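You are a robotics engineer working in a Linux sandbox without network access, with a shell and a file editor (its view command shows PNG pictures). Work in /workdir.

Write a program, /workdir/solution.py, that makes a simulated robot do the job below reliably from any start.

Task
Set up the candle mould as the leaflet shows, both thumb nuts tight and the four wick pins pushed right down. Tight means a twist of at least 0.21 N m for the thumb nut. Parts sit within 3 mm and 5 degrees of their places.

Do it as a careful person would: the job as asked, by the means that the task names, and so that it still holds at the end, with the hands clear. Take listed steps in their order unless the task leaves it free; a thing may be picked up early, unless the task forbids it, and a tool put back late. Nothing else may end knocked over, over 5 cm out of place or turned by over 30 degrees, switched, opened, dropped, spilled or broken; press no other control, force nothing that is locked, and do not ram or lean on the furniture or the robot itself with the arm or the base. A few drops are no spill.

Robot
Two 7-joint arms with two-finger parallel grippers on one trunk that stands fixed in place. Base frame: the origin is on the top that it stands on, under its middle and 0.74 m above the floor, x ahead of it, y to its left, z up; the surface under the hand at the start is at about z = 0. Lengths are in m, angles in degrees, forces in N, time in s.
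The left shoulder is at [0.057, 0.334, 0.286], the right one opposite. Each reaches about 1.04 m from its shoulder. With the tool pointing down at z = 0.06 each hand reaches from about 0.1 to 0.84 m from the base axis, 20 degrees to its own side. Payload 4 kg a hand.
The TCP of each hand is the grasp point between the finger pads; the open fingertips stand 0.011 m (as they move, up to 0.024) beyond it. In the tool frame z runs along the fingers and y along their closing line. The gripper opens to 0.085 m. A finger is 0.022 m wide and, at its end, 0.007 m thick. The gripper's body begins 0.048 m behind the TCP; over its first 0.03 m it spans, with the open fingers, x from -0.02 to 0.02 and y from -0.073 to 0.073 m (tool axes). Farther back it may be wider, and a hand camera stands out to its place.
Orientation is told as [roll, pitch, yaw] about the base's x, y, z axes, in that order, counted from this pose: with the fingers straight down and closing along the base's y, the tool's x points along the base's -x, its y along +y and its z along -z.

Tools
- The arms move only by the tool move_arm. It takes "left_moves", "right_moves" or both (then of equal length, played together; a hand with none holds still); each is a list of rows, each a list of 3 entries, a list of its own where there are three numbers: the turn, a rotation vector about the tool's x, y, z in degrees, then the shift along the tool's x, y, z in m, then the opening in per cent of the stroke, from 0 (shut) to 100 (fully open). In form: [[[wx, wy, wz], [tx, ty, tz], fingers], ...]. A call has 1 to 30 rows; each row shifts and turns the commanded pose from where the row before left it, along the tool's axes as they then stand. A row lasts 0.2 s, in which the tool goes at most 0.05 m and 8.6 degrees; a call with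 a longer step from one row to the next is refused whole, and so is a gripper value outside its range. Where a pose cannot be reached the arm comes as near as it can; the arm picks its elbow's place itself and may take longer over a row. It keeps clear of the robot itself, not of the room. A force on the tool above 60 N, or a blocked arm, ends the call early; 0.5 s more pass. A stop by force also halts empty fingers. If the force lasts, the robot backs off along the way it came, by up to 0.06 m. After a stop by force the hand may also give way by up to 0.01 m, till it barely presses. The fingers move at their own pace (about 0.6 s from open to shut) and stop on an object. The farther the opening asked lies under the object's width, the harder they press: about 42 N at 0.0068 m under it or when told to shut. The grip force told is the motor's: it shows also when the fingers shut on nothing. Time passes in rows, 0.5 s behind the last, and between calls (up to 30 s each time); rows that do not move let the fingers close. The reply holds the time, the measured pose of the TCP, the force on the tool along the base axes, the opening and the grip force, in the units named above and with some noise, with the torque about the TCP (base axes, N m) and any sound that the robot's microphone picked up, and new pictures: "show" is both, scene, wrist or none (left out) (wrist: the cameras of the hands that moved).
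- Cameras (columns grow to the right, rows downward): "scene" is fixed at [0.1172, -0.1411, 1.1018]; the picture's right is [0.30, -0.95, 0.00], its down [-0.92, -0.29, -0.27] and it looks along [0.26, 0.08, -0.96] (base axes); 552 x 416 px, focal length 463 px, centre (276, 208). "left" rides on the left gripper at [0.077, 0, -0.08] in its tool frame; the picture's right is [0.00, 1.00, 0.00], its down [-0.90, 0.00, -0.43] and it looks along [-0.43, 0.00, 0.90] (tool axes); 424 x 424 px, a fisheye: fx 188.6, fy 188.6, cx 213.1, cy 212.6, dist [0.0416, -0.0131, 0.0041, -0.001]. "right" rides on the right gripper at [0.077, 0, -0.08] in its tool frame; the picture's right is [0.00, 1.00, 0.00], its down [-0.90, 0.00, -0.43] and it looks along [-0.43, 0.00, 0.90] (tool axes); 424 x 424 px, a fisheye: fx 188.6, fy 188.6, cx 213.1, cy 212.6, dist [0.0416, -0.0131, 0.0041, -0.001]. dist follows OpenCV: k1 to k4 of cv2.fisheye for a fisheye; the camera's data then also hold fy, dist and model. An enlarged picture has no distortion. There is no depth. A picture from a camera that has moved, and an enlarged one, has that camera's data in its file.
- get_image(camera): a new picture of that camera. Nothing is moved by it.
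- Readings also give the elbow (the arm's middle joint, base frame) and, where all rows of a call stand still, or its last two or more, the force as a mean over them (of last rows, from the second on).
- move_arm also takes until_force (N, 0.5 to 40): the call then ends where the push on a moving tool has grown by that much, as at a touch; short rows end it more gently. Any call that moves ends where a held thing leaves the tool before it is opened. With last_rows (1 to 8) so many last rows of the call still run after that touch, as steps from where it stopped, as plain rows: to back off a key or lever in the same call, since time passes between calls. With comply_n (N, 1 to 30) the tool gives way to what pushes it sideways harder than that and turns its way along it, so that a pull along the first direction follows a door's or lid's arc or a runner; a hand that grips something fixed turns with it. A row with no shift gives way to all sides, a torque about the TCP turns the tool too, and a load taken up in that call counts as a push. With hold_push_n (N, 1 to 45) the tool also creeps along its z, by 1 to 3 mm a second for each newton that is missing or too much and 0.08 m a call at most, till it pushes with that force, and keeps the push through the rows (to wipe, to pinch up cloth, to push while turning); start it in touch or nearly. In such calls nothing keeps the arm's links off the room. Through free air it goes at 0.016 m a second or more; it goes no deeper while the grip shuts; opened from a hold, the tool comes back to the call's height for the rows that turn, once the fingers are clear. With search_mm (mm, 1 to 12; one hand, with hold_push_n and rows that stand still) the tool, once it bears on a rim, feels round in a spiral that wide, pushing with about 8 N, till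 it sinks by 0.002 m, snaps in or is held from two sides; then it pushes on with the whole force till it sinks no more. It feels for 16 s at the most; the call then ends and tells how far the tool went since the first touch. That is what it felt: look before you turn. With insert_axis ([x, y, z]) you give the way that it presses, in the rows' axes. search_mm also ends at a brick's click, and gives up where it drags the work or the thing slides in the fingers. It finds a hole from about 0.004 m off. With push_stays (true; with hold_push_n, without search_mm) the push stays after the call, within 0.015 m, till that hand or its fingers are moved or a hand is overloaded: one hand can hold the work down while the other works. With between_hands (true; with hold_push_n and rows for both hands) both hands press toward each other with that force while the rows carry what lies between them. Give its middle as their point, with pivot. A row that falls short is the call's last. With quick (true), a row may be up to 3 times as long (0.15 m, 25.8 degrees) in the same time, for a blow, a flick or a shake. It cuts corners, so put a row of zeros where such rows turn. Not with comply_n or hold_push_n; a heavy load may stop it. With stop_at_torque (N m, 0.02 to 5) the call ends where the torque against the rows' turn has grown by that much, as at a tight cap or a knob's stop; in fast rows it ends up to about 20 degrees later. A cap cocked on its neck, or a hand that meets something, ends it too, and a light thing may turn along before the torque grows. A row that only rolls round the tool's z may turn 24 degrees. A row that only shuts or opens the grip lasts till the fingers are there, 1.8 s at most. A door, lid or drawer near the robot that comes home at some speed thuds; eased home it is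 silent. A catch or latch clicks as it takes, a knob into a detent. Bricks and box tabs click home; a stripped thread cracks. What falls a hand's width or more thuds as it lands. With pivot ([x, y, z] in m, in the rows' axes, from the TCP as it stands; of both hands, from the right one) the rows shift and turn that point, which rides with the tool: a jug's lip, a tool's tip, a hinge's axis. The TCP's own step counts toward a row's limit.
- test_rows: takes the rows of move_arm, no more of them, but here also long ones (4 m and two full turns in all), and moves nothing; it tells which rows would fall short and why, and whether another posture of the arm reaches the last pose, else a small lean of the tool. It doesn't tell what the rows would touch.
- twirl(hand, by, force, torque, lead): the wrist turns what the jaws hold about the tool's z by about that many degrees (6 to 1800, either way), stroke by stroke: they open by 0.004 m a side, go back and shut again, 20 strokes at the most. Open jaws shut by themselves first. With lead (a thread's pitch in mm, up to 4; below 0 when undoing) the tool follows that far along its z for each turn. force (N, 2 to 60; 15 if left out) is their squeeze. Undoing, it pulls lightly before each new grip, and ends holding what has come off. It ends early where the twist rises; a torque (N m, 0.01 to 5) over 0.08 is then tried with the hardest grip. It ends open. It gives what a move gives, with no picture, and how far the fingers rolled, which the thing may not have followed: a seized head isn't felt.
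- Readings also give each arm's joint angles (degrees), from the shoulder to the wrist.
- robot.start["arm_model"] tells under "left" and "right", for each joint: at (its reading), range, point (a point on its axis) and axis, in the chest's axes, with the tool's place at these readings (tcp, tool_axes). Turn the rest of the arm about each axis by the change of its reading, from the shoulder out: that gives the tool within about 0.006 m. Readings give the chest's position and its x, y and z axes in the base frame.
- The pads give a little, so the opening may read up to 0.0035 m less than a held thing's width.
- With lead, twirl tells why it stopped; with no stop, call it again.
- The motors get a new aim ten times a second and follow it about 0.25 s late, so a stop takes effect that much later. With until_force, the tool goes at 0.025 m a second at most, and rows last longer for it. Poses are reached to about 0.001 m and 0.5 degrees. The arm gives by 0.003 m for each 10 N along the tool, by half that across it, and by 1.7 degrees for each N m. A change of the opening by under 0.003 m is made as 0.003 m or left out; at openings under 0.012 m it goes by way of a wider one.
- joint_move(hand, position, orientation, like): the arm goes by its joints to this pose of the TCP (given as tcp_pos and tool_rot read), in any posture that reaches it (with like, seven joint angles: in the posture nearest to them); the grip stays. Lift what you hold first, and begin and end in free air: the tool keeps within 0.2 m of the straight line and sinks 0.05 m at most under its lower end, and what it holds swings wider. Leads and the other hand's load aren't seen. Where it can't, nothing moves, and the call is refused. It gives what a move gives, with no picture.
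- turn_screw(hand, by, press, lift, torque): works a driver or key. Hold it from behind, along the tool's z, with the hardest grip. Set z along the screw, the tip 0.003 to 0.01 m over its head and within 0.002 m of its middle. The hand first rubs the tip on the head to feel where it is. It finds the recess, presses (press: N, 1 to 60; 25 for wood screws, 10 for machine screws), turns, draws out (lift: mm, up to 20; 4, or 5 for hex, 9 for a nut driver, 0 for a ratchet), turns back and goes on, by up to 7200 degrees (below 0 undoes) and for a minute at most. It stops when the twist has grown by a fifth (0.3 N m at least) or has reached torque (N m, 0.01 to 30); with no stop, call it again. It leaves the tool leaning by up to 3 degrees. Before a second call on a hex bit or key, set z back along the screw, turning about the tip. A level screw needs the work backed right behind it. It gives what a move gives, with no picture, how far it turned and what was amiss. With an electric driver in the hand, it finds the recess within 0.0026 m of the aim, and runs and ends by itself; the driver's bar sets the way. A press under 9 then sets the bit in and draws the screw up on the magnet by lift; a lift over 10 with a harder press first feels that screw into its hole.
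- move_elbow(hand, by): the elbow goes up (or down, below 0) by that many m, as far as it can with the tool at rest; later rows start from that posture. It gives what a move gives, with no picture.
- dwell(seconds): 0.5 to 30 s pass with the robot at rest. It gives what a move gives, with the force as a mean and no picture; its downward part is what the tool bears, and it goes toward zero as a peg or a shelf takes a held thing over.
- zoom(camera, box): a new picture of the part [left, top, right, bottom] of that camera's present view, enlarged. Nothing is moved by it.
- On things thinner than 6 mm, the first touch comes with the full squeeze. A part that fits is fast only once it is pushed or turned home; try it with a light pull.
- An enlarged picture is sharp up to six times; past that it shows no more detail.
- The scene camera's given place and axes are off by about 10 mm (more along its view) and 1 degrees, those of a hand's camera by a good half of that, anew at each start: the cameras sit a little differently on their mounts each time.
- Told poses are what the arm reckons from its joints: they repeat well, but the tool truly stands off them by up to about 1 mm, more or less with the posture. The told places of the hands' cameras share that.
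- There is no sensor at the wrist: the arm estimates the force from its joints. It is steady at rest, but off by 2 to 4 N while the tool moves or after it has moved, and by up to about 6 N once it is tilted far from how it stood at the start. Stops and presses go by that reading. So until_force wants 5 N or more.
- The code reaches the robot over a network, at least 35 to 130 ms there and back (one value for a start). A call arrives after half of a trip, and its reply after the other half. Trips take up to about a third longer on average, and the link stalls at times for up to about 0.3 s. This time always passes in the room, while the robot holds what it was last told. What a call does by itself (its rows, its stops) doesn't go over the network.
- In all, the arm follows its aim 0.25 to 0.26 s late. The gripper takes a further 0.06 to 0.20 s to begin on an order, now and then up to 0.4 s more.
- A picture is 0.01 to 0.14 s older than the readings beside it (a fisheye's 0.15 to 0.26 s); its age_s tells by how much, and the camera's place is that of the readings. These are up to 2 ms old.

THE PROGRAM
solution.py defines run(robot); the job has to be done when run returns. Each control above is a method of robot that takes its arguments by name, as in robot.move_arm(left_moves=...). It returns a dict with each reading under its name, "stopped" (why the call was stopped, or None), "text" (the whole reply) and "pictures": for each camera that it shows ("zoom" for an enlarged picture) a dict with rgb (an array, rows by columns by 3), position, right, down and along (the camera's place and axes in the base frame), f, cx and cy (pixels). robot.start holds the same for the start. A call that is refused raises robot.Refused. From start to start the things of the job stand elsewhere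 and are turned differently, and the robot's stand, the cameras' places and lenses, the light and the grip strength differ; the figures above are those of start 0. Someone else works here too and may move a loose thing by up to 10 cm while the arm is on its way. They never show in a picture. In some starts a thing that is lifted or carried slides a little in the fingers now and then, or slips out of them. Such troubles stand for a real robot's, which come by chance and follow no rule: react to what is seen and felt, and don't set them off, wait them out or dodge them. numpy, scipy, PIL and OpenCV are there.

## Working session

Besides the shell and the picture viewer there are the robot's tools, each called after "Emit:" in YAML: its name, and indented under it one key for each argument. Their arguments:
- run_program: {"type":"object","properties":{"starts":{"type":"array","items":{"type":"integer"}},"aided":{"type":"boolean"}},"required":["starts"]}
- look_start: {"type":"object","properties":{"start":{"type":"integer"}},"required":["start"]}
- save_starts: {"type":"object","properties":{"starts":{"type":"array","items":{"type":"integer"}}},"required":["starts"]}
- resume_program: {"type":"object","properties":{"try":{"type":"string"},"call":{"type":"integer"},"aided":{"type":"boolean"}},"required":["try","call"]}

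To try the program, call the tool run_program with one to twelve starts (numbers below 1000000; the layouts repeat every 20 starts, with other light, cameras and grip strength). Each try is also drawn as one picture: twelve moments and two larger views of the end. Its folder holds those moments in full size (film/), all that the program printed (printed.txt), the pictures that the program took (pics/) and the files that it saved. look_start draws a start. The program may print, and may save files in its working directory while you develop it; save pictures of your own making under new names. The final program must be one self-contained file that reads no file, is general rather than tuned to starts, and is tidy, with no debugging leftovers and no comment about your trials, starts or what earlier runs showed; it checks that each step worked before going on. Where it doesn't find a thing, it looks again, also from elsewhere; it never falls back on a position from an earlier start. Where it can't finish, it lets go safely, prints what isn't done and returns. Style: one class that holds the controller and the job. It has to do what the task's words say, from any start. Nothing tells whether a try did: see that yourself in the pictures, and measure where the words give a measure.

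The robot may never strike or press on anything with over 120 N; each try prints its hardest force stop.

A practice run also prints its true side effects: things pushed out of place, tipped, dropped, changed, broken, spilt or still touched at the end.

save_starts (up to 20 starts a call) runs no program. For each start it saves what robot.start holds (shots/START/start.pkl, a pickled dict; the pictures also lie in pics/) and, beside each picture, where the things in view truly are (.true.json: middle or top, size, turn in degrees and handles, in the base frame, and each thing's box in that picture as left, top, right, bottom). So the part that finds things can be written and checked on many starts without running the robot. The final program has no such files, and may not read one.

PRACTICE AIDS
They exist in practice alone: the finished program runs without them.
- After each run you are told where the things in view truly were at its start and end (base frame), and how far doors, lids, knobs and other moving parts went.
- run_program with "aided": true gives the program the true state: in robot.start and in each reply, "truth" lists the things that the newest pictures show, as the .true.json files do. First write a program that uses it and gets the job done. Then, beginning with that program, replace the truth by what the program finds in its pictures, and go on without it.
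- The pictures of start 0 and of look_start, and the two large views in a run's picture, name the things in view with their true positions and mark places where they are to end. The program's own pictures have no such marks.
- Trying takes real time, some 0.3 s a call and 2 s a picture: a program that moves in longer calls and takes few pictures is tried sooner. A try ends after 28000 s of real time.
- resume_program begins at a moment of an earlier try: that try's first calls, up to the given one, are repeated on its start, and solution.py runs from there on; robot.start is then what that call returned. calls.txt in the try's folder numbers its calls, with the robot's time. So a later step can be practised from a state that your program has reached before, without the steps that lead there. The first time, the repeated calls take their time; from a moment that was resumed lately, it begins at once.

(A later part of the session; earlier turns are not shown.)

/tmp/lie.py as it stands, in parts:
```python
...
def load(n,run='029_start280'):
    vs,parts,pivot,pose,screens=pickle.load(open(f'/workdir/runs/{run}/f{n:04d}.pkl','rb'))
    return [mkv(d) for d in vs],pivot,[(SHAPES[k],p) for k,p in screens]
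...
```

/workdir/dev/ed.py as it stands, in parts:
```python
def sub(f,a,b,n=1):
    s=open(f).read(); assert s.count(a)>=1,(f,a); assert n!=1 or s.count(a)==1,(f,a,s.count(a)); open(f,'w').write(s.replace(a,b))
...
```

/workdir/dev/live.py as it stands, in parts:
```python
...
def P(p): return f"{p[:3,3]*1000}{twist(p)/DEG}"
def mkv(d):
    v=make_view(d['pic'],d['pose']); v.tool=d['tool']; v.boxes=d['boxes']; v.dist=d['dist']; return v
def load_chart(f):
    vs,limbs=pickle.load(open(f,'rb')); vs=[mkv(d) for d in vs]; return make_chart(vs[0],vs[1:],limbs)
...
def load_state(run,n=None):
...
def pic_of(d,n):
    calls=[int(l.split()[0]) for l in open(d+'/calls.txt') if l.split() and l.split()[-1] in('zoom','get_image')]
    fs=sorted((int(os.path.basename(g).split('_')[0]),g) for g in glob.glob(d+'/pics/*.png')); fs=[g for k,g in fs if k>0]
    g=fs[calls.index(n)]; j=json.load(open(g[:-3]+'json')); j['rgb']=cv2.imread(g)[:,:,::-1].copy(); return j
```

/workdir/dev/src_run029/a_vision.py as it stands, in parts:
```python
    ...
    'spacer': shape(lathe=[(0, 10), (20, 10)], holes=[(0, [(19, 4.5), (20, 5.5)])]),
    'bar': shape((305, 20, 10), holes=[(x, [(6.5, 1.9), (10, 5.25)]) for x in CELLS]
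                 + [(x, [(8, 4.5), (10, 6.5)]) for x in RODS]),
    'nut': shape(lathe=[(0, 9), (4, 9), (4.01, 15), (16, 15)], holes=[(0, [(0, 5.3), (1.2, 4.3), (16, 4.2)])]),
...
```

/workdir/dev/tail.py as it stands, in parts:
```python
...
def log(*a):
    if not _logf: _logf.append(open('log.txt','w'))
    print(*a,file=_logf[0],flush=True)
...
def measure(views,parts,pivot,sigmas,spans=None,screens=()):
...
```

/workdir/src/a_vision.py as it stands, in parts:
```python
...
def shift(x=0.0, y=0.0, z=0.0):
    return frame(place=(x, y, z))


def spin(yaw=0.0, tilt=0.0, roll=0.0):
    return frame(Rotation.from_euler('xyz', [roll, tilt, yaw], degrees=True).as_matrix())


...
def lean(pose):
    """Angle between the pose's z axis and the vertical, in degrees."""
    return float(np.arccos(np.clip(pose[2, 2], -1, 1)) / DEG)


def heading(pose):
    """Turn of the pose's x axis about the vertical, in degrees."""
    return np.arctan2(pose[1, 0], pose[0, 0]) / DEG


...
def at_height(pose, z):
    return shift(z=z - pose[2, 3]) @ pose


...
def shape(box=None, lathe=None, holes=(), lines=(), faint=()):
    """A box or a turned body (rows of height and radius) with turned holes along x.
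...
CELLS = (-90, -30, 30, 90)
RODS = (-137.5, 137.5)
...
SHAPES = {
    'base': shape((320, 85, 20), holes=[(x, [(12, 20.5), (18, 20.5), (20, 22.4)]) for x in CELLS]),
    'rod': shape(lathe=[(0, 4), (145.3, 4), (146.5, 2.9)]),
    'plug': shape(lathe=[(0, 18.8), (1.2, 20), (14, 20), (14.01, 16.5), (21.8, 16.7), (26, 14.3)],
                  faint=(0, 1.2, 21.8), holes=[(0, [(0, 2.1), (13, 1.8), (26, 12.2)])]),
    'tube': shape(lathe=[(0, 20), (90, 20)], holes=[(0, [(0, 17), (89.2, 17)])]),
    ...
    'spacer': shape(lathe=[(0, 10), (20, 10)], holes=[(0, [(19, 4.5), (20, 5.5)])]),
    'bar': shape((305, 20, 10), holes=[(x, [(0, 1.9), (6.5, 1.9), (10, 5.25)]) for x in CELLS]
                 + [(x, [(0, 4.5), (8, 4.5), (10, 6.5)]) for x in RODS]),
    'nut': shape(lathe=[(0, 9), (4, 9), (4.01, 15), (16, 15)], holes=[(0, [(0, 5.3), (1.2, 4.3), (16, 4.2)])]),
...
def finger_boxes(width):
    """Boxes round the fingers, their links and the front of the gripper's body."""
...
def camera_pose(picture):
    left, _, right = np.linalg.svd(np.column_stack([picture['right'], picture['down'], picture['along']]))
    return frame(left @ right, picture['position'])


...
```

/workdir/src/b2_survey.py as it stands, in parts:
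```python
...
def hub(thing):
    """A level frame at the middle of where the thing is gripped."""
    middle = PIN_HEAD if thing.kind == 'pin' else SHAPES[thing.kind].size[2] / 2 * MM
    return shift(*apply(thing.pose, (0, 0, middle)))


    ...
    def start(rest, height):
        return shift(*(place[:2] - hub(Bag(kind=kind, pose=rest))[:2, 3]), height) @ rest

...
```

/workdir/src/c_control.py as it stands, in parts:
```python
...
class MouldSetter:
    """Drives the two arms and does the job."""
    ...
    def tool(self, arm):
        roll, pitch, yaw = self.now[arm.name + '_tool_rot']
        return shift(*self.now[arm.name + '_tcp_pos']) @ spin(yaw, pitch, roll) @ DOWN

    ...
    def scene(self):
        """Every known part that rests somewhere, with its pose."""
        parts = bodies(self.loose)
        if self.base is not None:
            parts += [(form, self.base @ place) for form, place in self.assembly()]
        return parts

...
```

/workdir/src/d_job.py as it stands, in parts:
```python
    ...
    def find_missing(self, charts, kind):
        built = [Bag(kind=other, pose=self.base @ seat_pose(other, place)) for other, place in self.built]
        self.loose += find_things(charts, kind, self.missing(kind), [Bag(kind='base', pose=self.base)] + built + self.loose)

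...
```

```bash
cd /workdir && sed -n 1,120p src/a_vision.py | grep -n "def " ; sed -n '/^def make_view/,/^def /p' src/a_vision.py; grep -a -B22 "^EST.*lean 96" runs/031_start290/log.txt | cut -c1-120 | tail -12; grep -a "choose" runs/031_start294/log.txt | tail -8 | cut -c1-150; ls runs/031_start290/*.pkl | head -40 | tr '\n' ' '
```

```text
25:def turn(vector):
29:def twist(rotation):
33:def frame(rotation=np.eye(3), place=(0, 0, 0)):
39:def shift(x=0.0, y=0.0, z=0.0):
43:def spin(yaw=0.0, tilt=0.0, roll=0.0):
47:def apply(pose, points):
51:def unit(vectors):
55:def lean(pose):
60:def heading(pose):
65:def apart(one, other):
70:def at_height(pose, z):
79:def segment(start, end):
87:def circle(x, z, radius):
93:def shape(box=None, lathe=None, holes=(), lines=(), faint=()):
116:def corners(form, pose):
def make_view(picture, pose):
    """A picture, taken from this pose, with its colour gradients and their noise."""
    smooth = cv2.GaussianBlur(picture['rgb'].astype(np.float32), (0, 0), 1.0)
    gx, gy = (cv2.Sobel(smooth, cv2.CV_32F, *order, scale=16) for order in ((1, 0), (0, 1)))
    noise = max(32.0, float(np.median(np.sqrt((gx ** 2 + gy ** 2).sum(2)))))
    return Bag(pose=pose, f=picture['f'], centre=np.array([picture['cx'], picture['cy']]) - 0.5, dist=None,
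               rgb=np.uint8(smooth), gx=np.int16(gx), gy=np.int16(gy), noise=noise)


def project(view, points):
  SEEK bar [295.6 373.2  12. ]
      #356 t488 joint l  [416.4 449.1 420.6] [ 0.   0.1 45.3] F[-1.3  0.3 -2.4] T[ -8 -20  -9] w85.2 g0 
      #358 t490 move_ l  [416.3 449.  420.4] [ 0.   0.1 45.3] F[-1.2  0.3 -2.3] T[ -6 -17 -10] w85.2 g0 
      #366 t493 joint l  [176.3 468.3 420. ] [ 0.  -0.3 90.1] F[ 0.   0.  -0.8] T[-15   0   0] w85.2 g0 
      #368 t494 move_ l  [176.7 468.9 419.9] [ 0.2 -0.3 90. ] F[ 0.   0.1 -0.8] T[-15  -2  -1] w85.2 g0 
      #376 t501 joint l  [269.2 388.4 224.9] [  0.2   0.  119.9] F[-0.7 -0.8  0.8] T[ 4 11  1] w85.2 g0 
      #378 t502 move_ l  [269.3 388.6 225.1] [  0.2   0.  119.9] F[-0.7 -0.9  0.9] T[ 3 12 -1] w85.2 g0 
      #382 t506 joint l  [414.  299.  225.2] [ -0.1  -0.2 150. ] F[-0.7 -0.4  0.6] T[-25   4 -12] w85.2 g0 
      #384 t508 move_ l  [414.  299.  225.2] [ -0.1  -0.2 150. ] F[-0.7 -0.4  0.6] T[-25   4 -11] w85.2 g0 
      #388 t512 joint l  [124.8 477.7 225.3] [   0.1    0.1 -119.9] F[ 2.3 -1.9 -0.6] T[32 45  4] w85.2 g0 
      #390 t514 move_ l  [125.  477.8 225.3] [   0.1    0.  -119.9] F[ 2.2 -1.9 -0.5] T[32 44  6] w85.2 g0 
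EST [268.9 382.1  10.5] yaw 58 lean 96 z [-0.8  0.5 -0.1]
  choose 3s right cost 29.9 pick 27.0 put 0.0 w20 tilt 10 bar at [228.4 309.3   0.3] lean 0
  choose 0s left cost 6.0 pick 0.0 put 0.0 w20 tilt 20 bar at [ 221.  -427.6    0.3] lean 1
  choose 0s left cost 9.0 pick 5.0 put 0.0 w20 tilt 10 bar at [ 182.2 -388.7    0.1] lean 1
  choose 1s left cost 17.4 pick 15.0 put 0.0 w20 tilt 10 bar at [ 182.2 -388.7    0.1] lean 1
  choose 1s left cost 27.4 pick 25.0 put 0.0 w20 tilt 10 bar at [ 182.2 -388.7    0.1] lean 1
  choose 1s left cost 37.4 pick 35.0 put 0.0 w20 tilt 10 bar at [ 182.2 -388.7    0.1] lean 1
  choose 1s left cost 47.4 pick 45.0 put 0.0 w20 tilt 10 bar at [ 182.2 -388.7    0.1] lean 1
  choose 1s left cost 57.4 pick 55.0 put 0.0 w20 tilt 10 bar at [ 182.2 -388.7    0.1] lean 1
runs/031_start290/chart0031.pkl runs/031_start290/chart0038.pkl runs/031_start290/chart0050.pkl runs/031_start290/chart0062.pkl runs/031_start290/chart0075.pkl runs/031_start290/chart0119.pkl runs/031_start290/chart0129.pkl runs/031_start290/chart0215.pkl runs/031_start290/chart0225.pkl runs/031_start290/chart0290.pkl runs/031_start290/chart0300.pkl runs/031_start290/chart0365.pkl runs/031_start290/chart0375.pkl runs/031_start290/chart0440.pkl runs/031_start290/chart0450.pkl runs/031_start290/chart0514.pkl runs/031_start290/chart0524.pkl runs/031_start290/chart0605.pkl runs/031_start290/chart0615.pkl runs/031_start290/start.pkl runs/031_start290/state0075.pkl runs/031_start290/state0109.pkl runs/031_start290/state0205.pkl runs/031_start290/state0280.pkl runs/031_start290/state0355.pkl runs/031_start290/state0430.pkl runs/031_start290/state0504.pkl runs/031_start290/state0595.pkl runs/031_start290/state0664.pkl 
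```

```bash
cd /workdir && cat > /tmp/e.py <<'EOF'
exec(open('dev/ed.py').read())
sub(A,'''    'bar': shape((305, 20, 10), holes=[(x, [(0, 1.9), (6.5, 1.9), (10, 5.25)]) for x in CELLS]
                 + [(x, [(0, 4.5), (8, 4.5), (10, 6.5)]) for x in RODS]),''','''    'bar': shape((305, 20, 10), holes=[(x, [(6.5, 1.9), (10, 5.25)]) for x in CELLS]
                 + [(x, [(8, 4.5), (10, 6.5)]) for x in RODS]),''')
EOF
python /tmp/e.py; sed -n 60,430p src/a_vision.py
```

```text
def heading(pose):
    """Turn of the pose's x axis about the vertical, in degrees."""
    return np.arctan2(pose[1, 0], pose[0, 0]) / DEG


def apart(one, other):
    """Level distance between two poses."""
    return norm(one[:2, 3] - other[:2, 3])


def at_height(pose, z):
    return shift(z=z - pose[2, 3]) @ pose


DOWN = frame(np.diag([-1.0, 1.0, -1.0]))


# ------------------------------------------------------------------ shapes

def segment(start, end):
    """Points along a straight edge, each with the edge's direction."""
    start, end = np.array(start, float), np.array(end, float)
    count = max(2, int(norm(end - start) / 1.5))
    points = start + np.outer((np.arange(count) + 0.5) / count, end - start)
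    return np.hstack([points, np.tile(unit(end - start), (count, 1))])


def circle(x, z, radius):
    angle = np.linspace(0, 2 * np.pi, int(20 + 4 * radius), endpoint=False)
    cos, sin = np.cos(angle), np.sin(angle)
    return np.column_stack([x + radius * cos, radius * sin, z + 0 * cos, -sin, cos, 0 * cos])


def shape(box=None, lathe=None, holes=(), lines=(), faint=()):
    """A box or a turned body (rows of height and radius) with turned holes along x.

    The body's edges at the faint heights show in a picture only where they are its outline.
    """
    form = Bag(lathe=None, faint=faint, holes=[(x, np.array(rows, float)) for x, rows in holes])
    edges = [segment(*line) for line in lines]
    edges += [circle(x, z, r) for x, rows in holes for z, r in rows]
    if lathe:
        form.lathe = np.array(lathe, float)
        edges += [circle(0, z, r) for z, r in lathe if z not in faint]
        box = (2 * form.lathe[:, 1].max(),) * 2 + (lathe[-1][0],)
    elif box:
        ring = [(x * box[0] / 2, y * box[1] / 2) for x, y in ((-1, -1), (1, -1), (1, 1), (-1, 1))]
        for here, before in zip(ring, ring[-1:] + ring):
            edges += [segment(here + (z,), before + (z,)) for z in (0, box[2])]
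            edges.append(segment(here + (0,), here + (box[2],)))
    form.size = np.array(box or (0, 0, 0), float)
    form.bounds = form.size * [[-0.5, -0.5, 0], [0.5, 0.5, 1]]
    form.edges, form.reach = edges, norm(np.vstack(edges)[:, :3], axis=1).max()
    return form


def corners(form, pose):
    box = np.stack(np.meshgrid(*form.bounds.T), -1).reshape(-1, 3)
    return apply(pose, box * MM)


def upside_down(kind):
    """The move that puts a part's top where its foot was."""
    return shift(z=SHAPES[kind].size[2] * MM) @ spin(0, 180)


def solid(form, points):
    """Tells which points, all within the shape's bounds, lie in its material."""
    x, y, z = np.moveaxis(points, -1, 0)
    full = (z > 0.05) & (z < form.size[2] - 0.05)
    if form.lathe is not None:
        full &= np.hypot(x, y) < np.interp(z, *form.lathe.T) - 0.1
    for middle, rows in form.holes:
        full &= (np.hypot(x - middle, y) > np.interp(z, *rows.T) + 0.1) | (z < rows[0, 0])
    return full


def pierce(bounds, pose, points, eye):
    """Where the rays from the points to the eye enter and leave each box."""
    back = inv(pose)
    start = apply(back, points) / MM
    ray = apply(back, eye) / MM - start
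    reach, ray = norm(ray, axis=1), unit(ray) + 1e-9
    steps = (bounds[..., None, :] - start) / ray
    near = np.maximum(steps.min(-3).max(-1), 0.4)
    far = np.minimum(steps.max(-3).min(-1), reach)
    return start, ray, near, far


def hides(form, pose, points, eye):
    start, ray, near, far = pierce(form.bounds, pose, points, eye)
    hit = far > near
    steps = near[hit, None] + np.outer((far - near)[hit], np.linspace(0, 1, 32) ** 1.5)
    hit[hit] = solid(form, start[hit, None] + ray[hit, None] * steps[..., None]).any(1)
    return hit


def silhouette(form, eye):
    """The side lines and faint edges of a turned body as seen from the eye (in the shape's frame)."""
    if form.lathe is None:
        return []
    lines, runs = [], np.diff(form.lathe, axis=0, prepend=0)
    for (z0, r0), (z1, r1), before, after in zip(form.lathe, form.lathe[1:], runs, runs[1:]):
        ratio = (r0 + (r1 - r0) * (eye[2] - z0) / (z1 - z0)) / (norm(eye[:2]) + 1e-9)
        if z1 - z0 > 2 and abs(ratio) < 0.95:
            for angle in np.arctan2(eye[1], eye[0]) + np.arccos(ratio) * np.array([-1, 1]):
                cos, sin = np.cos(angle), np.sin(angle)
                lines.append(segment((r0 * cos, r0 * sin, z0), (r1 * cos, r1 * sin, z1)))
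        if z0 in form.faint:
            ring = circle(0, z0, r0)
            facing = [(ring[:, :2] @ eye[:2] / r0 - r0) * up - (eye[2] - z0) * out for up, out in (before, after)]
            lines.append(ring[np.prod(facing, axis=0) < 0])
    return lines


CELLS = (-90, -30, 30, 90)
RODS = (-137.5, 137.5)
LONG = ('plate', 'bar')
REVERSIBLE = ('tube', 'spacer')
PIN_HEAD = 0.1455
SHAPES = {
    'base': shape((320, 85, 20), holes=[(x, [(12, 20.5), (18, 20.5), (20, 22.4)]) for x in CELLS]),
    'rod': shape(lathe=[(0, 4), (145.3, 4), (146.5, 2.9)]),
    'plug': shape(lathe=[(0, 18.8), (1.2, 20), (14, 20), (14.01, 16.5), (21.8, 16.7), (26, 14.3)],
                  faint=(0, 1.2, 21.8), holes=[(0, [(0, 2.1), (13, 1.8), (26, 12.2)])]),
    'tube': shape(lathe=[(0, 20), (90, 20)], holes=[(0, [(0, 17), (89.2, 17)])]),
    'plate': shape((305, 54, 13), holes=[(x, [(7.7, 15.8), (13, 20.9)]) for x in CELLS]
                   + [(x, [(11, 4.4), (13, 6.35)]) for x in RODS]),
    'spacer': shape(lathe=[(0, 10), (20, 10)], holes=[(0, [(19, 4.5), (20, 5.5)])]),
    'bar': shape((305, 20, 10), holes=[(x, [(6.5, 1.9), (10, 5.25)]) for x in CELLS]
                 + [(x, [(8, 4.5), (10, 6.5)]) for x in RODS]),
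    'nut': shape(lathe=[(0, 9), (4, 9), (4.01, 15), (16, 15)], holes=[(0, [(0, 5.3), (1.2, 4.3), (16, 4.2)])]),
    'pin': shape(lathe=[(0, 1.5), (136, 1.5), (136.01, 6.8), (154.5, 6.8)]),
}


# ---------------------------------------------------------------- the hand

def fingertip(width):
    """How far the fingertips stand beyond the TCP at this opening (mm)."""
    return np.sqrt(57.5 ** 2 - (width / 2 - 5.6) ** 2) - 33


def finger_pads(width):
    """The edges of the finger pads that the hand's own camera sees."""
    end = fingertip(width) + 0.4
    root = end - 37.4
    lines = []
    for side in (-1, 1):
        face, seam, back = (side * (width / 2 + depth) for depth in (0.05, 1.6, 6.68))
        lines += [((11, y, root + 1), (11, y, end - 6)) for y in (face, seam, back)]
        lines += [((-11, face, root + 1), (-11, face, end - 6)), ((11, seam, root), (11, back, root)),
                  ((10, face, root), (-10, face, root)), ((5, face, end), (-5, face, end))]
    return shape(lines=lines)


def finger_boxes(width):
    """Boxes round the fingers, their links and the front of the gripper's body."""
    end, half = fingertip(width), width / 2
    rows = [(11, half, half + 7, end - 38, end), (11.5, half + 7, half + 13, end - 38, end - 6)]
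    levels = np.linspace(end - 38, -66, 5)
    outer = np.linspace(half + 32, 62 + width / 7, 5)
    inner = np.linspace(half, 0, 5)
    rows += [(19.5, inner[k + 1], outer[k + 1], levels[k + 1], levels[k]) for k in range(4)]
    rows += [(19.5, 0, outer[-1], -95, -66), (20, 0, 38, -80, -48)]
    return np.array([[[-x, min(side * a, side * b), z0], [x, max(side * a, side * b), z1]]
                     for x, a, b, z0, z1 in rows for side in (-1, 1)])


@lru_cache(maxsize=32)
def hand_points(width):
    """Points on the hand's outside, in metres in the tool frame."""
    others = [[[-55, -19, -120], [-30, 19, -79]], [[30, -20, -125], [99, 20, -79]],
              [[-45, -46, -165], [80, 46, -138]]]
    points = []
    for low, high in list(finger_boxes(width)) + others:
        axes = [np.linspace(a, b, int((b - a) / 5) + 2) for a, b in zip(low, high)]
        grid = np.stack(np.meshgrid(*axes), -1).reshape(-1, 3)
        points.append(grid[((grid == low) | (grid == high)).any(1)])
    for z in np.arange(-80, -360, -8):
        radius = np.interp(-z, [80, 100, 165, 170, 280, 300], [30, 38, 38, 46, 46, 52])
        points += [circle(0, z, r)[::4, :3] for r in (radius, radius - 6)]
    return np.vstack(points) * MM


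# ------------------------------------------------------------------ vision

def camera_pose(picture):
    left, _, right = np.linalg.svd(np.column_stack([picture['right'], picture['down'], picture['along']]))
    return frame(left @ right, picture['position'])


def make_view(picture, pose):
    """A picture, taken from this pose, with its colour gradients and their noise."""
    smooth = cv2.GaussianBlur(picture['rgb'].astype(np.float32), (0, 0), 1.0)
    gx, gy = (cv2.Sobel(smooth, cv2.CV_32F, *order, scale=16) for order in ((1, 0), (0, 1)))
    noise = max(32.0, float(np.median(np.sqrt((gx ** 2 + gy ** 2).sum(2)))))
    return Bag(pose=pose, f=picture['f'], centre=np.array([picture['cx'], picture['cy']]) - 0.5, dist=None,
               rgb=np.uint8(smooth), gx=np.int16(gx), gy=np.int16(gy), noise=noise)


def project(view, points):
    ray = (points - view.pose[:3, 3]) @ view.pose[:3, :3]
    if view.dist is None:
        return view.centre + view.f * ray[..., :2] / np.maximum(ray[..., 2:], 1e-4)
    angle = np.arctan2(norm(ray[..., :2], axis=-1), ray[..., 2])
    radius = view.f * angle * np.polyval([*view.dist[::-1], 1], angle ** 2)
    return view.centre + unit(ray[..., :2]) * radius[..., None]


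def sample(image, pixels):
    flat = pixels.reshape(-1, 2).astype(np.float32)
    table = np.pad(flat, ((0, 512 - len(flat) % 512), (0, 0))).reshape(-1, 512, 2)
    values = cv2.remap(image, table, None, cv2.INTER_LINEAR).reshape((-1,) + image.shape[2:])
    return values[:len(flat)].reshape(pixels.shape[:-1] + image.shape[2:])


def in_sight(view, points, screens=()):
    """Tells which points lie in the picture and are hidden by neither hand nor screens."""
    eye, pixels = view.pose[:3, 3], project(view, points)
    seen = ((pixels > 3) & (pixels < np.array(view.rgb.shape[1::-1]) - 4)).all(1)
    if view.boxes is not None:
        _, _, near, far = pierce(view.boxes, view.tool, points[seen], eye)
        seen[seen] = (far < near).all(0)
    for form, pose in screens:
        seen[seen] = ~hides(form, pose, points[seen], eye)
    return seen


def sight(view, parts, pivot, screens=()):
    """The edge points that the parts should show in the view; a fit moves them about pivot."""
    eye, rows = view.pose[:3, 3], []
    for form, pose in parts:
        for edge in form.edges + silhouette(form, apply(inv(pose), eye) / MM):
            rows.append(np.column_stack([apply(pose, edge[:, :3] * MM), edge[:, 3:] @ pose[:3, :3].T,
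                                         np.full(len(edge), len(rows))]))
    rows = np.vstack(rows)
    cells = np.column_stack([project(view, rows[:, :3]) // 4, rows[:, 6]])
    rows = rows[np.unique(cells, axis=0, return_index=True)[1]]
    rows = rows[abs((unit(eye - rows[:, :3]) * rows[:, 3:6]).sum(1)) < 0.98]
    rows = rows[in_sight(view, rows[:, :3], [*parts, *screens])]
    back = inv(pivot)
    found = Bag(view=view, pivot=pivot, points=apply(back, rows[:, :3]), along=rows[:, 3:6] @ back[:3, :3].T)
    if len(rows) > 8:
        pixels, normal, _ = edge_pixels(found, np.eye(4))
        near = cKDTree(pixels).query(pixels, 8)[1]
        gap = abs(((pixels[near] - pixels[:, None]) * normal[:, None]).sum(2))
        parallel = abs((normal[near] * normal[:, None]).sum(2)) > 0.9
        close = norm(pixels[near] - pixels[:, None], axis=2) < 8
        clear = ~(close & parallel & (gap < 3) & (rows[near, 6] != rows[:, None, 6])).any(1)
        found.points, found.along = found.points[clear], found.along[clear]
    return found


def edge_pixels(seen, change):
    """Pixels, edge normals and the pixels' derivatives by a further shift and turn."""
    pose = seen.pivot @ change
    points = apply(pose, seen.points)
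    pixels = project(seen.view, points)
    by_shift = np.stack([(project(seen.view, points + 1e-5 * axis) - pixels) / 1e-5
                         for axis in pose[:3, :3].T], -1)
    along = unit(np.einsum('nij,nj->ni', by_shift, seen.along))
    slope = np.concatenate([by_shift, np.cross(seen.points[:, None], by_shift)], -1)
    return pixels, along[:, ::-1] * [-1, 1], slope


def find_edges(view, pixels, normal, reach):
    """Offset along each normal to the likeliest edge within reach, and its weight."""
    half = int(np.ceil(reach)) + 1
    steps = np.arange(-half, half + 1.0)
    along = normal[:, ::-1] * [1, -1]
    probes = (pixels[:, None, None] + steps[:, None, None] * normal[:, None, None]
              + np.array([[-1.5], [0], [1.5]]) * along[:, None, None])
    gx, gy = sample(view.gx, probes).mean(2), sample(view.gy, probes).mean(2)
    across, lengthwise = (norm(gx * way[:, None, :1] + gy * way[:, None, 1:], axis=2)
                          for way in (normal, along))
    before, here, after = across[:, :-2], across[:, 1:-1], across[:, 2:]
    peak = (here >= before) & (here > after) & (here > 1.6 * view.noise) & (here > 2 * lengthwise[:, 1:-1])
    best = (peak * np.sqrt(here) * np.exp(-2 * (steps[1:-1] / half) ** 2)).argmax(1)
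    before, here, after, peak = (a[np.arange(len(best)), best] for a in (before, here, after, peak))
    fine = np.clip(0.5 * (before - after) / (before - 2 * here + after - 1e-9), -0.5, 0.5)
    return steps[1:-1][best] + fine, peak * here ** 2 / (here ** 2 + (3 * view.noise) ** 2)


def edge_field(view, blur):
    """The directions of the picture's sharp edges as double-angle vectors of length 0 to 1."""
    gx, gy = (g - cv2.GaussianBlur(g, (0, 0), 5) for g in (np.float32(view.gx), np.float32(view.gy)))
    xx, yy, xy = (np.einsum('ijk,ijk->ij', a, b) for a, b in ((gx, gx), (gy, gy), (gx, gy)))
    energy = cv2.dilate(xx + yy, np.ones((5, 5))) + (2 * view.noise) ** 2
    return cv2.GaussianBlur(np.dstack([(xx - yy) / energy, 2 * xy / energy]), (0, 0), blur)


def search(sights, spans, steps):
    """Tries a grid of shifts and turns; returns the one whose edges agree best."""
    axes = [np.arange(-round(span / step), round(span / step) + 1) * step for span, step in zip(spans, steps)]
    grid = np.stack(np.meshgrid(*axes), -1).reshape(-1, 6).astype(np.float32)
    score = -1e-3 * norm(grid / steps, axis=1)
    for seen in sights:
        if len(seen.points):
            pixels, normal, slope = (np.float32(a[::len(a) // 160 + 1]) for a in edge_pixels(seen, np.eye(4)))
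            blur = max(0.5, 0.5 * np.median(abs(slope[..., :3]).max((1, 2))) * steps[0])
            probes = pixels + (grid @ slope.reshape(-1, 6).T).reshape(len(grid), -1, 2)
            doubled = np.column_stack([normal[:, 0] ** 2 - normal[:, 1] ** 2, 2 * normal.prod(1)])
            score += sample(edge_field(seen.view, blur), probes).reshape(len(grid), -1) @ doubled.ravel()
    best = grid[score.argmax()]
    return frame(turn(best[3:]), best[:3])


def fit(sights, sigmas, offset=np.eye(4), reaches=(1.5, 1.0, 0.6, 0.6)):
    """Robust fit of the edges. The pivot already lies by offset from where it was expected."""
    sights = [seen for seen in sights if len(seen.points)]
    change, prior = np.eye(4), np.asarray(sigmas, float) ** -2
    if not sights:
        return Bag(change=change, match=0.0, count=0)
    for reach in reaches:
        rows = []
        for seen in sights:
            pixels, normal, slope = edge_pixels(seen, change)
            span = max(2.0, reach * MM * np.median(norm(slope[..., :3], axis=2)))
            rows.append(np.column_stack([np.einsum('ni,nij->nj', normal, slope),
                                         *find_edges(seen.view, pixels, normal, span),
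                                         np.full(len(pixels), span / 4)]))
        rows = np.vstack(rows)
        slope, (gap, weight, scale) = rows[:, :6], rows[:, 6:].T
        moved = np.concatenate([(offset @ change)[:3, 3], twist(offset @ change)])
        step = np.zeros(6)
        for widen in (3, 2, 1, 1, 1, 1):
            trust = weight / (1 + ((gap - slope @ step) / (scale * widen)) ** 2) / 4
            step = np.linalg.solve(slope.T @ (slope * trust[:, None]) + np.diag(prior),
                                   slope.T @ (trust * gap) - prior * moved)
        change = change @ frame(turn(step[3:]), step[:3])
    good = (weight > 0) & (abs(gap - slope @ step) < 2 * scale)
    return Bag(change=change, match=good.mean(), count=int(good.sum()))


def measure(views, parts, pivot, sigmas, spans=None, screens=()):
    """Where the rigid group of parts, given in the pivot's frame, really is.

    sigmas and spans hold three shifts in mm and three turns in degrees along the pivot's axes.
    """
    def sights(pose):
        return [sight(view, [(form, pose @ place) for form, place in parts], pose, screens) for view in views]

    offset = np.eye(4)
    if spans is not None:
        size = max(max(norm(place[:3, 3]) / MM, form.reach) for form, place in parts)
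        steps = max(1.0, max(spans[:3]) / 14) * np.array([1, 1, 2] + [1 / max(size, 20) / DEG] * 3)
        while (2 * np.rint(spans / steps) + 1).prod() > 30000:
            steps *= 1.1
        offset = search(sights(pivot), np.array(spans) * UNITS, steps * UNITS)
    result = fit(sights(pivot @ offset), np.array(sigmas) * UNITS, offset)
    result.pose = pivot @ offset @ result.change
    return result


def pin_swing(views, head):
    """By how many degrees a held pin has swung about its head (given in the tool frame),
    told from how far the two flanks of its shaft reach in most of the views."""
    swings, across, eye = np.linspace(-14, 14, 141), head[:3, 1], (inv(views[0].tool) @ views[0].pose)[:3, 3]
    tips = np.array([apply(head @ spin(0, swing), (0, 0, -PIN_HEAD)) for swing in swings])
    outward = np.argsort(-unit(tips - eye) @ (head[:3, 3] - eye))
    # The shaft shows in one of a fan of planes through the eye and the head.
    normals = np.cross(head[:3, 3] - eye, tips[70] - eye + np.outer(np.arange(-5, 5.1, 0.3) * MM, across))
    middles = (eye - tips[outward]) @ normals.T / (normals @ across)
    halves = np.outer(np.linspace(1.3, 0.9, len(tips)), (-2.5, -0.9, 0.9, 2.5)) * MM
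    probes = tips[outward, None, None] + (middles[..., None] + halves[:, None])[..., None] * across
    shades = np.array([sample(np.float32(view.rgb), project(view, apply(view.tool, probes))) for view in views])
    flanks = np.median(norm(shades[..., ::2, :] - shades[..., 1::2, :], axis=-1).min(-1), axis=0)
    score = np.cumsum(np.log(cv2.dilate(flanks, np.ones((1, 3))) / 10 + 1e-3).clip(-1, 0.5), axis=0)
    return swings[outward[score.max(1).argmax()]]
```

```bash
cd /workdir && cat > dev/t50.py <<'EOF'
# collects the look_round events of the x_side harness -> /tmp/rolls/*.pkl
exec(open('/workdir/dev/live.py').read())
import re
os.makedirs('/tmp/rolls',exist_ok=True)
for d in sorted(glob.glob(f'runs/{sys.argv[1]}_*')):
    L=open(d+'/log.txt',errors='ignore').read().split('\n'); st=pickle.load(open(d+'/start.pkl','rb'))
    calls={int(l.split()[0]):l.split()[-1] for l in open(d+'/calls.txt') if l.split() and l.split()[0].isdigit()}
    states=sorted(int(f[-8:-4]) for f in glob.glob(d+'/state*.pkl')); charts=sorted(int(f[-8:-4]) for f in glob.glob(d+'/chart*.pkl'))
    for i,l in enumerate(L):
        if not l.startswith('EST'): continue
        j=max(k for k in range(i) if 'SEEK bar' in L[k])
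        rows=[(int(m[1]),m[2],m[3],x) for x in L[j:i] for m in [re.match(r'\s+#(\d+) t\d+ (\w+) ([lr])',x)] if m]
        n0=max(n for n in states if n<rows[0][0]); cs=[c for c in charts if n0<c<=rows[-1][0]]
        s=load_state(os.path.basename(d),n0); s.loose=[t for t in s.loose if t.kind!='bar']
        ch=[load_chart(f'{d}/chart{c:04d}.pkl') for c in cs][-6:]; s.find_missing(ch,'bar'); th=[t for t in s.loose if t.kind=='bar']
        if not th: print('none',d,n0); continue
        views=[]
        for n,c,a,x in rows:
            if n>cs[-1] and c=='move_' and calls.get(n+1)=='zoom':
                arm=s.arms[a=='r']; v=re.findall(r'\[([^\]]*)\]',x); pos,rot=(np.array(re.findall(r'-?[\d.]+',y),float) for y in v[:2])
                told=inv(MouldSetter(type('R',(),dict(start=st))).arms[a=='r'].mount)
                for z in (n+1,n+2,n+3):
                    pic=pic_of(d,z); tool=camera_pose(pic)@told
                    views.append(dict(pic=pic,pose=tool@arm.mount,tool=tool,boxes=finger_boxes(85),dist=None))
        T=eval(L[i+1].split('est ')[1])
        s.loose=[t for t in s.loose if t.kind!='bar']
        pickle.dump((views,th[0].pose,[(k,p) for f,p in s.scene() for k in SHAPES if SHAPES[k] is f],T,l),open(f'/tmp/rolls/{d[-3:]}_{n0:04d}.pkl','wb')); print(d,n0,len(views),P(th[0].pose),T,flush=True)
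EOF
timeout 570 python dev/t50.py 031 2>&1 | cut -c1-140 | tail -45
```

```text
runs/031_start290 109 9 [276.5 402.6   0.7][ 0.  -0.3  1. ] {((276.0, 402.0, 5.0), -179.0, 180)}
runs/031_start290 205 9 [281.8 389.7   0.8][ 0.1 -0.2 59.2] {((282.0, 389.0, 5.0), -121.0, 180)}
runs/031_start290 280 9 [278.1 438.8   2.1][-0.   0.1  0.5] set()
runs/031_start290 355 9 [271.  389.5   6.8][ 0.3 -0.5 58.1] {((271.0, 388.0, 5.0), 58.0, 180)}
runs/031_start290 430 9 [278.6 431.3   0.3][-0.   0.1  1. ] {((279.0, 432.0, 5.0), 1.0, 180)}
runs/031_start290 504 6 [228.8 318.1   4.6][-0.3  0.5 63.2] set()
runs/031_start290 595 6 [ 223.8 -236.8    1. ][ -0.1   0.1 120.3] {((223.0, -236.0, 5.0), -59.0, 0)}
runs/031_start292 92 6 [258.  380.7   4.9][ -0.7   0.4 118.5] set()
runs/031_start292 160 6 [437.3 404.7   0.6][-0.   0.2  3. ] set()
runs/031_start292 211 6 [436.7 403.9   0.2][-0.   0.1  2.7] set()
runs/031_start292 281 9 [570.2 371.5   0.2][ -0.1   0.1 121. ] {((571.0, 373.0, 5.0), -59.0, 180)}
runs/031_start292 356 9 [380.5 353.6   1. ][-0.2  0.4 59.2] {((381.0, 355.0, 5.0), 59.0, 0)}
runs/031_start292 449 9 [379.9 353.5   0.9][-0.2  0.3 60. ] set()
runs/031_start292 523 9 [355.9 296.1   1.3][0.  0.3 0.7] {((355.0, 297.0, 5.0), 1.0, 0)}
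runs/031_start292 640 6 [218.3 314.2   0. ][-0.   0.  57.1] set()
runs/031_start293 94 6 [ 246.9 -234.3    5.2][  0.7  -0.4 119.6] {((249.0, -235.0, 5.0), 120.0, 180)}
runs/031_start293 169 9 [ 203.9 -153.3    2.5][ -0.5   0.3 119.6] {((204.0, -153.0, 5.0), 120.0, 0)}
runs/031_start293 253 9 [ 279.3 -219.7    0.5][  0.2  -0.1 117.7] {((280.0, -221.0, 5.0), -62.0, 0)}
runs/031_start293 334 6 [ 244.3 -234.8    4.5][  0.8  -0.4 120.5] set()
runs/031_start293 409 9 [ 210.3 -149.7    2.7][ -0.4   0.2 118.8] {((211.0, -150.0, 5.0), 119.0, 0)}
runs/031_start293 492 6 [ 246.2 -230.     4.1][  0.8  -0.4 121.8] {((247.0, -230.0, 5.0), 122.0, 180)}
runs/031_start293 567 9 [ 210.6 -151.5    2.4][ -0.4   0.3 119.6] {((212.0, -152.0, 5.0), -60.0, 0)}
runs/031_start294 94 6 [ 179.  -268.1    0.7][ 0.2 -0.2 90.1] {((180.0, -269.0, 5.0), 90.0, 180)}
runs/031_start294 148 6 [ 179.1 -268.     0.8][ 0.2 -0.2 90.2] {((180.0, -269.0, 5.0), 90.0, 180)}
runs/031_start294 223 9 [ 180.3 -190.3    0.9][ 0.3 -0.3 87.6] {((182.0, -191.0, 5.0), -92.0, 0)}
runs/031_start294 308 9 [228.  308.1   2.2][  0.2  -0.1 121.7] set()
runs/031_start294 390 9 [ 219.3 -425.4    4.3][ 0.1 -0.1 91.8] {((221.0, -427.0, 5.0), 92.0, 0)}
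runs/031_start294 451 9 [ 180.3 -386.9    0.5][ 0.2 -0.1 92.2] {((181.0, -389.0, 5.0), 92.0, 0)}
runs/031_start295 103 9 [ 188.4 -196.3    5.8][ 0.4 -0.3 91. ] {((189.0, -198.0, 5.0), -89.0, 180)}
runs/031_start295 184 9 [ 184.8 -198.1    8.5][ 0.1 -0.1 93.3] {((180.0, -197.0, 10.0), -87.0, 90)}
runs/031_start295 259 9 [265.8 563.9   0.1][-0.   0.  46.8] {((265.0, 564.0, 5.0), 47.0, 0)}
runs/031_start295 334 9 [183.4 442.6   3.9][-0.3  0.3 89.9] set()
runs/031_start295 413 9 [ 191.1 -197.3    3.5][ 0.  -0.  90.5] {((191.0, -199.0, 5.0), -90.0, 0)}
runs/031_start295 493 9 [ 192.8 -197.7    1.8][ 0.3 -0.3 90.1] {((193.0, -199.0, 5.0), 90.0, 180)}
runs/031_start295 576 9 [ 187.1 -195.9    5.8][ 0.3 -0.3 90.5] {((187.0, -197.0, 5.0), -90.0, 0)}
runs/031_start296 95 6 [ 259.8 -226.4    4.9][  0.6  -0.4 118.9] set()
runs/031_start296 171 9 [342.8 459.9   2. ][-0.   0.1 -0.6] {((344.0, 460.0, 5.0), -1.0, 0)}
runs/031_start296 228 9 [408.3 494.2   3. ][-0.   0.2 -0.9] {((410.0, 495.0, 5.0), -1.0, 0)}
runs/031_start296 304 9 [262.8 407.6   5.1][-0.  -0.1  0. ] set()
runs/031_start296 398 6 [ 185.5 -165.2    3.1][ -0.    0.  121.8] set()
runs/031_start296 475 6 [ 223.5 -247.5    5. ][  0.7  -0.4 121.8] {((225.0, -247.0, 5.0), 122.0, 180)}
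runs/031_start300 93 9 [518.6 385.1   5. ][-0.4  0.7 63.8] set()
```

```bash
cd /workdir && cat > /tmp/t5.py <<'EOF'
exec(open('/workdir/dev/live.py').read())
from multiprocessing import Pool
def one(f):
    vs,p0,sc,T,l=pickle.load(open(f,'rb')); views=[mkv(v) for k,v in enumerate(vs) if k%3]; screens=[(SHAPES[k],p) for k,p in sc]
    thing=Bag(kind='bar',pose=p0); form,middle=SHAPES['bar'],shift(z=.005); t0=time.process_time()
    def refit(pivot, roll, *searches):
        part, found = spin(0, 0, roll) @ inv(middle), Bag(pose=pivot)
        for spans in searches:
            found = measure(views, [(form, part)], found.pose, (9, 9, 9, 10, 1, 3), spans, screens)
        return Bag(pose=found.pose @ part, score=found.count * found.match ** 3,m=found.match,n=found.count)
    level = at_height(hub(thing), 0.012) @ spin(heading(thing.pose))
    fits = [refit(level, roll, (0, 14, 10, 0, 0, 2), (14, 2, 2, 10, 0, 0)) for roll in range(-90, 91, 30)]
    fits += [refit(at_height(level,.005),0,(6,6,2,0,0,1),None)]
    b=max(fits,key=lambda f:f.score)
    return f"{f[-12:-4]} {' '.join(f'{x.score:.0f}/{lean(x.pose):.0f}' for x in fits)} -> m{b.m:.2f} {hub(Bag(kind='bar',pose=b.pose))[:3,3]*1000} {lean(b.pose):.0f} {[t[2] for t in T]} {time.process_time()-t0:.0f}s"
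with Pool(4) as p:
    for r in p.imap(one,sorted(glob.glob('/tmp/rolls/*.pkl'))): print(r,flush=True)
EOF
nproc; OMP_NUM_THREADS=1 timeout 570 python /tmp/t5.py
```

```text
2
290_0109 32/92 175/45 1196/1 1171/1 47/27 92/39 74/103 1166/1 -> m0.84 [276.2 402.5   4.7] 1 [180] 7s
290_0205 60/95 38/59 58/25 1215/1 53/27 19/61 103/84 1223/1 -> m0.86 [281.8 389.    4.8] 1 [180] 6s
290_0280 56/77 40/59 41/17 1249/1 20/37 48/64 65/99 1255/1 -> m0.85 [277.  439.4   4.4] 1 [] 7s
290_0355 32/89 68/61 28/16 1032/1 54/26 16/49 23/86 1040/1 -> m0.82 [270.7 388.3   4.6] 1 [180] 6s
290_0430 45/82 44/44 1284/1 1271/1 110/32 99/39 58/104 1267/1 -> m0.85 [278.5 431.7   4.9] 1 [180] 6s
290_0504 28/100 19/62 18/27 987/1 966/1 6/47 27/92 987/1 -> m0.93 [229.2 316.3   4.4] 1 [] 4s
290_0595 68/93 46/68 43/16 518/1 84/34 34/41 5/79 519/1 -> m0.78 [ 225.6 -236.1    3.5] 1 [0] 4s
292_0092 24/84 35/54 898/1 882/1 97/12 122/52 12/102 881/1 -> m0.89 [260.9 383.4   3. ] 1 [] 4s
292_0160 19/77 20/60 7/22 623/1 171/36 116/32 20/103 630/1 -> m0.79 [439.4 407.    3.6] 1 [] 4s
292_0211 16/77 16/62 93/12 577/1 163/35 151/31 54/87 592/1 -> m0.78 [439.1 406.3   3.4] 1 [] 4s
292_0281 81/79 42/51 184/14 800/0 851/0 49/57 81/101 786/0 -> m0.82 [572.3 374.    5.2] 0 [180] 6s
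292_0356 115/86 18/62 38/17 783/1 782/1 41/57 114/94 781/1 -> m0.80 [382.7 356.    3. ] 1 [0] 6s
292_0449 51/87 23/62 52/17 914/1 526/6 16/62 10/78 918/1 -> m0.81 [382.1 355.8   3.1] 1 [] 7s
292_0523 28/81 32/60 56/19 354/1 47/26 83/39 23/89 396/1 -> m0.63 [356.2 299.    2.9] 1 [0] 7s
292_0640 43/96 62/69 35/16 672/2 173/25 84/28 45/67 677/2 -> m0.81 [220.4 316.1   4.2] 2 [] 4s
293_0094 92/94 54/69 47/34 710/1 143/29 60/67 58/86 713/1 -> m0.84 [ 248.7 -236.7    4.7] 1 [180] 4s
293_0169 48/102 234/43 91/34 1198/0 1349/0 128/66 68/80 1191/0 -> m0.91 [ 204.7 -154.8    5.6] 0 [0] 6s
293_0253 94/93 11/62 27/16 805/1 96/31 18/54 54/87 784/1 -> m0.87 [ 279.3 -222.7    5.1] 1 [0] 4s
293_0334 90/94 11/61 17/50 710/1 64/11 62/80 54/81 709/1 -> m0.83 [ 245.  -237.3    4.6] 1 [] 4s
293_0409 28/90 23/59 65/16 1125/0 1493/0 58/65 27/90 1122/0 -> m0.93 [ 211.5 -151.8    5.4] 0 [0] 6s
293_0492 86/94 55/69 39/26 741/1 11/41 47/52 23/94 743/1 -> m0.84 [ 247.3 -232.4    4.8] 1 [180] 4s
293_0567 24/90 25/59 78/33 940/0 1164/0 25/69 9/83 944/0 -> m0.90 [ 211.8 -153.2    5.4] 0 [0] 6s
294_0094 56/78 13/65 157/14 616/1 81/28 7/47 1/102 609/1 -> m0.77 [ 180.6 -270.2    4.8] 1 [180] 4s
294_0148 1/81 52/56 614/1 616/1 78/28 47/36 1/102 615/1 -> m0.76 [ 180.6 -270.     4.7] 1 [180] 5s
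294_0223 47/85 158/48 66/21 1094/1 78/34 64/61 36/85 1096/1 -> m0.84 [ 182.6 -189.4    2.1] 1 [0] 7s
294_0308 30/88 21/59 100/22 860/0 108/20 92/53 26/92 867/0 -> m0.82 [228.5 309.4   2.8] 0 [] 6s
294_0390 87/80 24/62 972/1 951/1 1100/1 52/38 30/92 962/1 -> m0.85 [ 222.9 -427.3    3.5] 1 [0] 7s
294_0451 27/95 11/48 17/34 656/0 64/32 23/59 35/93 664/0 -> m0.74 [ 183.  -387.7    2.4] 0 [0] 6s
295_0103 63/88 148/46 1041/1 1278/1 99/37 79/59 80/92 1273/1 -> m0.88 [ 187.4 -197.4    4.5] 1 [180] 6s
295_0184 1467/90 124/60 33/32 96/11 83/31 312/41 1421/90 28/18 -> m0.93 [ 178.6 -196.8    9.8] 90 [90] 6s
295_0259 74/104 30/59 59/33 1052/1 69/31 21/49 9/76 1047/1 -> m0.82 [266.  564.4   4.4] 1 [0] 6s
295_0334 88/93 140/43 1158/1 1127/1 72/33 26/43 78/93 1123/1 -> m0.84 [183.1 442.7   4.5] 1 [] 6s
295_0413 54/100 240/46 1074/1 1526/1 92/37 99/60 69/91 1525/1 -> m0.92 [ 189.2 -198.8    4.6] 1 [0] 6s
295_0493 128/94 104/46 72/34 1394/1 1314/1 7/46 27/91 1393/1 -> m0.91 [ 191.6 -198.2    4.6] 1 [180] 6s
295_0576 61/89 51/67 1048/1 1448/1 1650/1 112/60 74/91 1429/1 -> m0.92 [ 185.9 -196.6    4.4] 1 [0] 6s
296_0095 91/94 56/72 11/50 653/1 36/41 51/68 58/86 650/1 -> m0.84 [ 260.4 -224.9    4.4] 1 [] 4s
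296_0171 62/84 134/53 42/32 1265/2 111/34 96/54 51/95 1027/2 -> m0.87 [344.7 460.8   4.6] 2 [0] 6s
296_0228 43/92 36/62 42/20 705/1 80/30 16/57 38/81 696/1 -> m0.72 [410.6 495.4   4.7] 1 [0] 7s
296_0304 50/82 60/47 313/2 337/1 133/32 48/49 36/98 297/3 -> m0.61 [264.2 407.9   4.7] 1 [] 6s
296_0398 120/94 58/52 68/43 662/0 624/0 76/66 21/93 662/0 -> m0.81 [ 184.5 -165.7    3.6] 0 [] 4s
296_0475 108/94 19/64 46/44 753/0 64/12 54/73 63/86 760/0 -> m0.85 [ 223.4 -245.9    3.8] 0 [180] 4s
300_0093 20/92 55/65 67/22 648/1 206/30 73/52 19/88 660/1 -> m0.71 [519.4 387.4   5.8] 1 [] 6s
```

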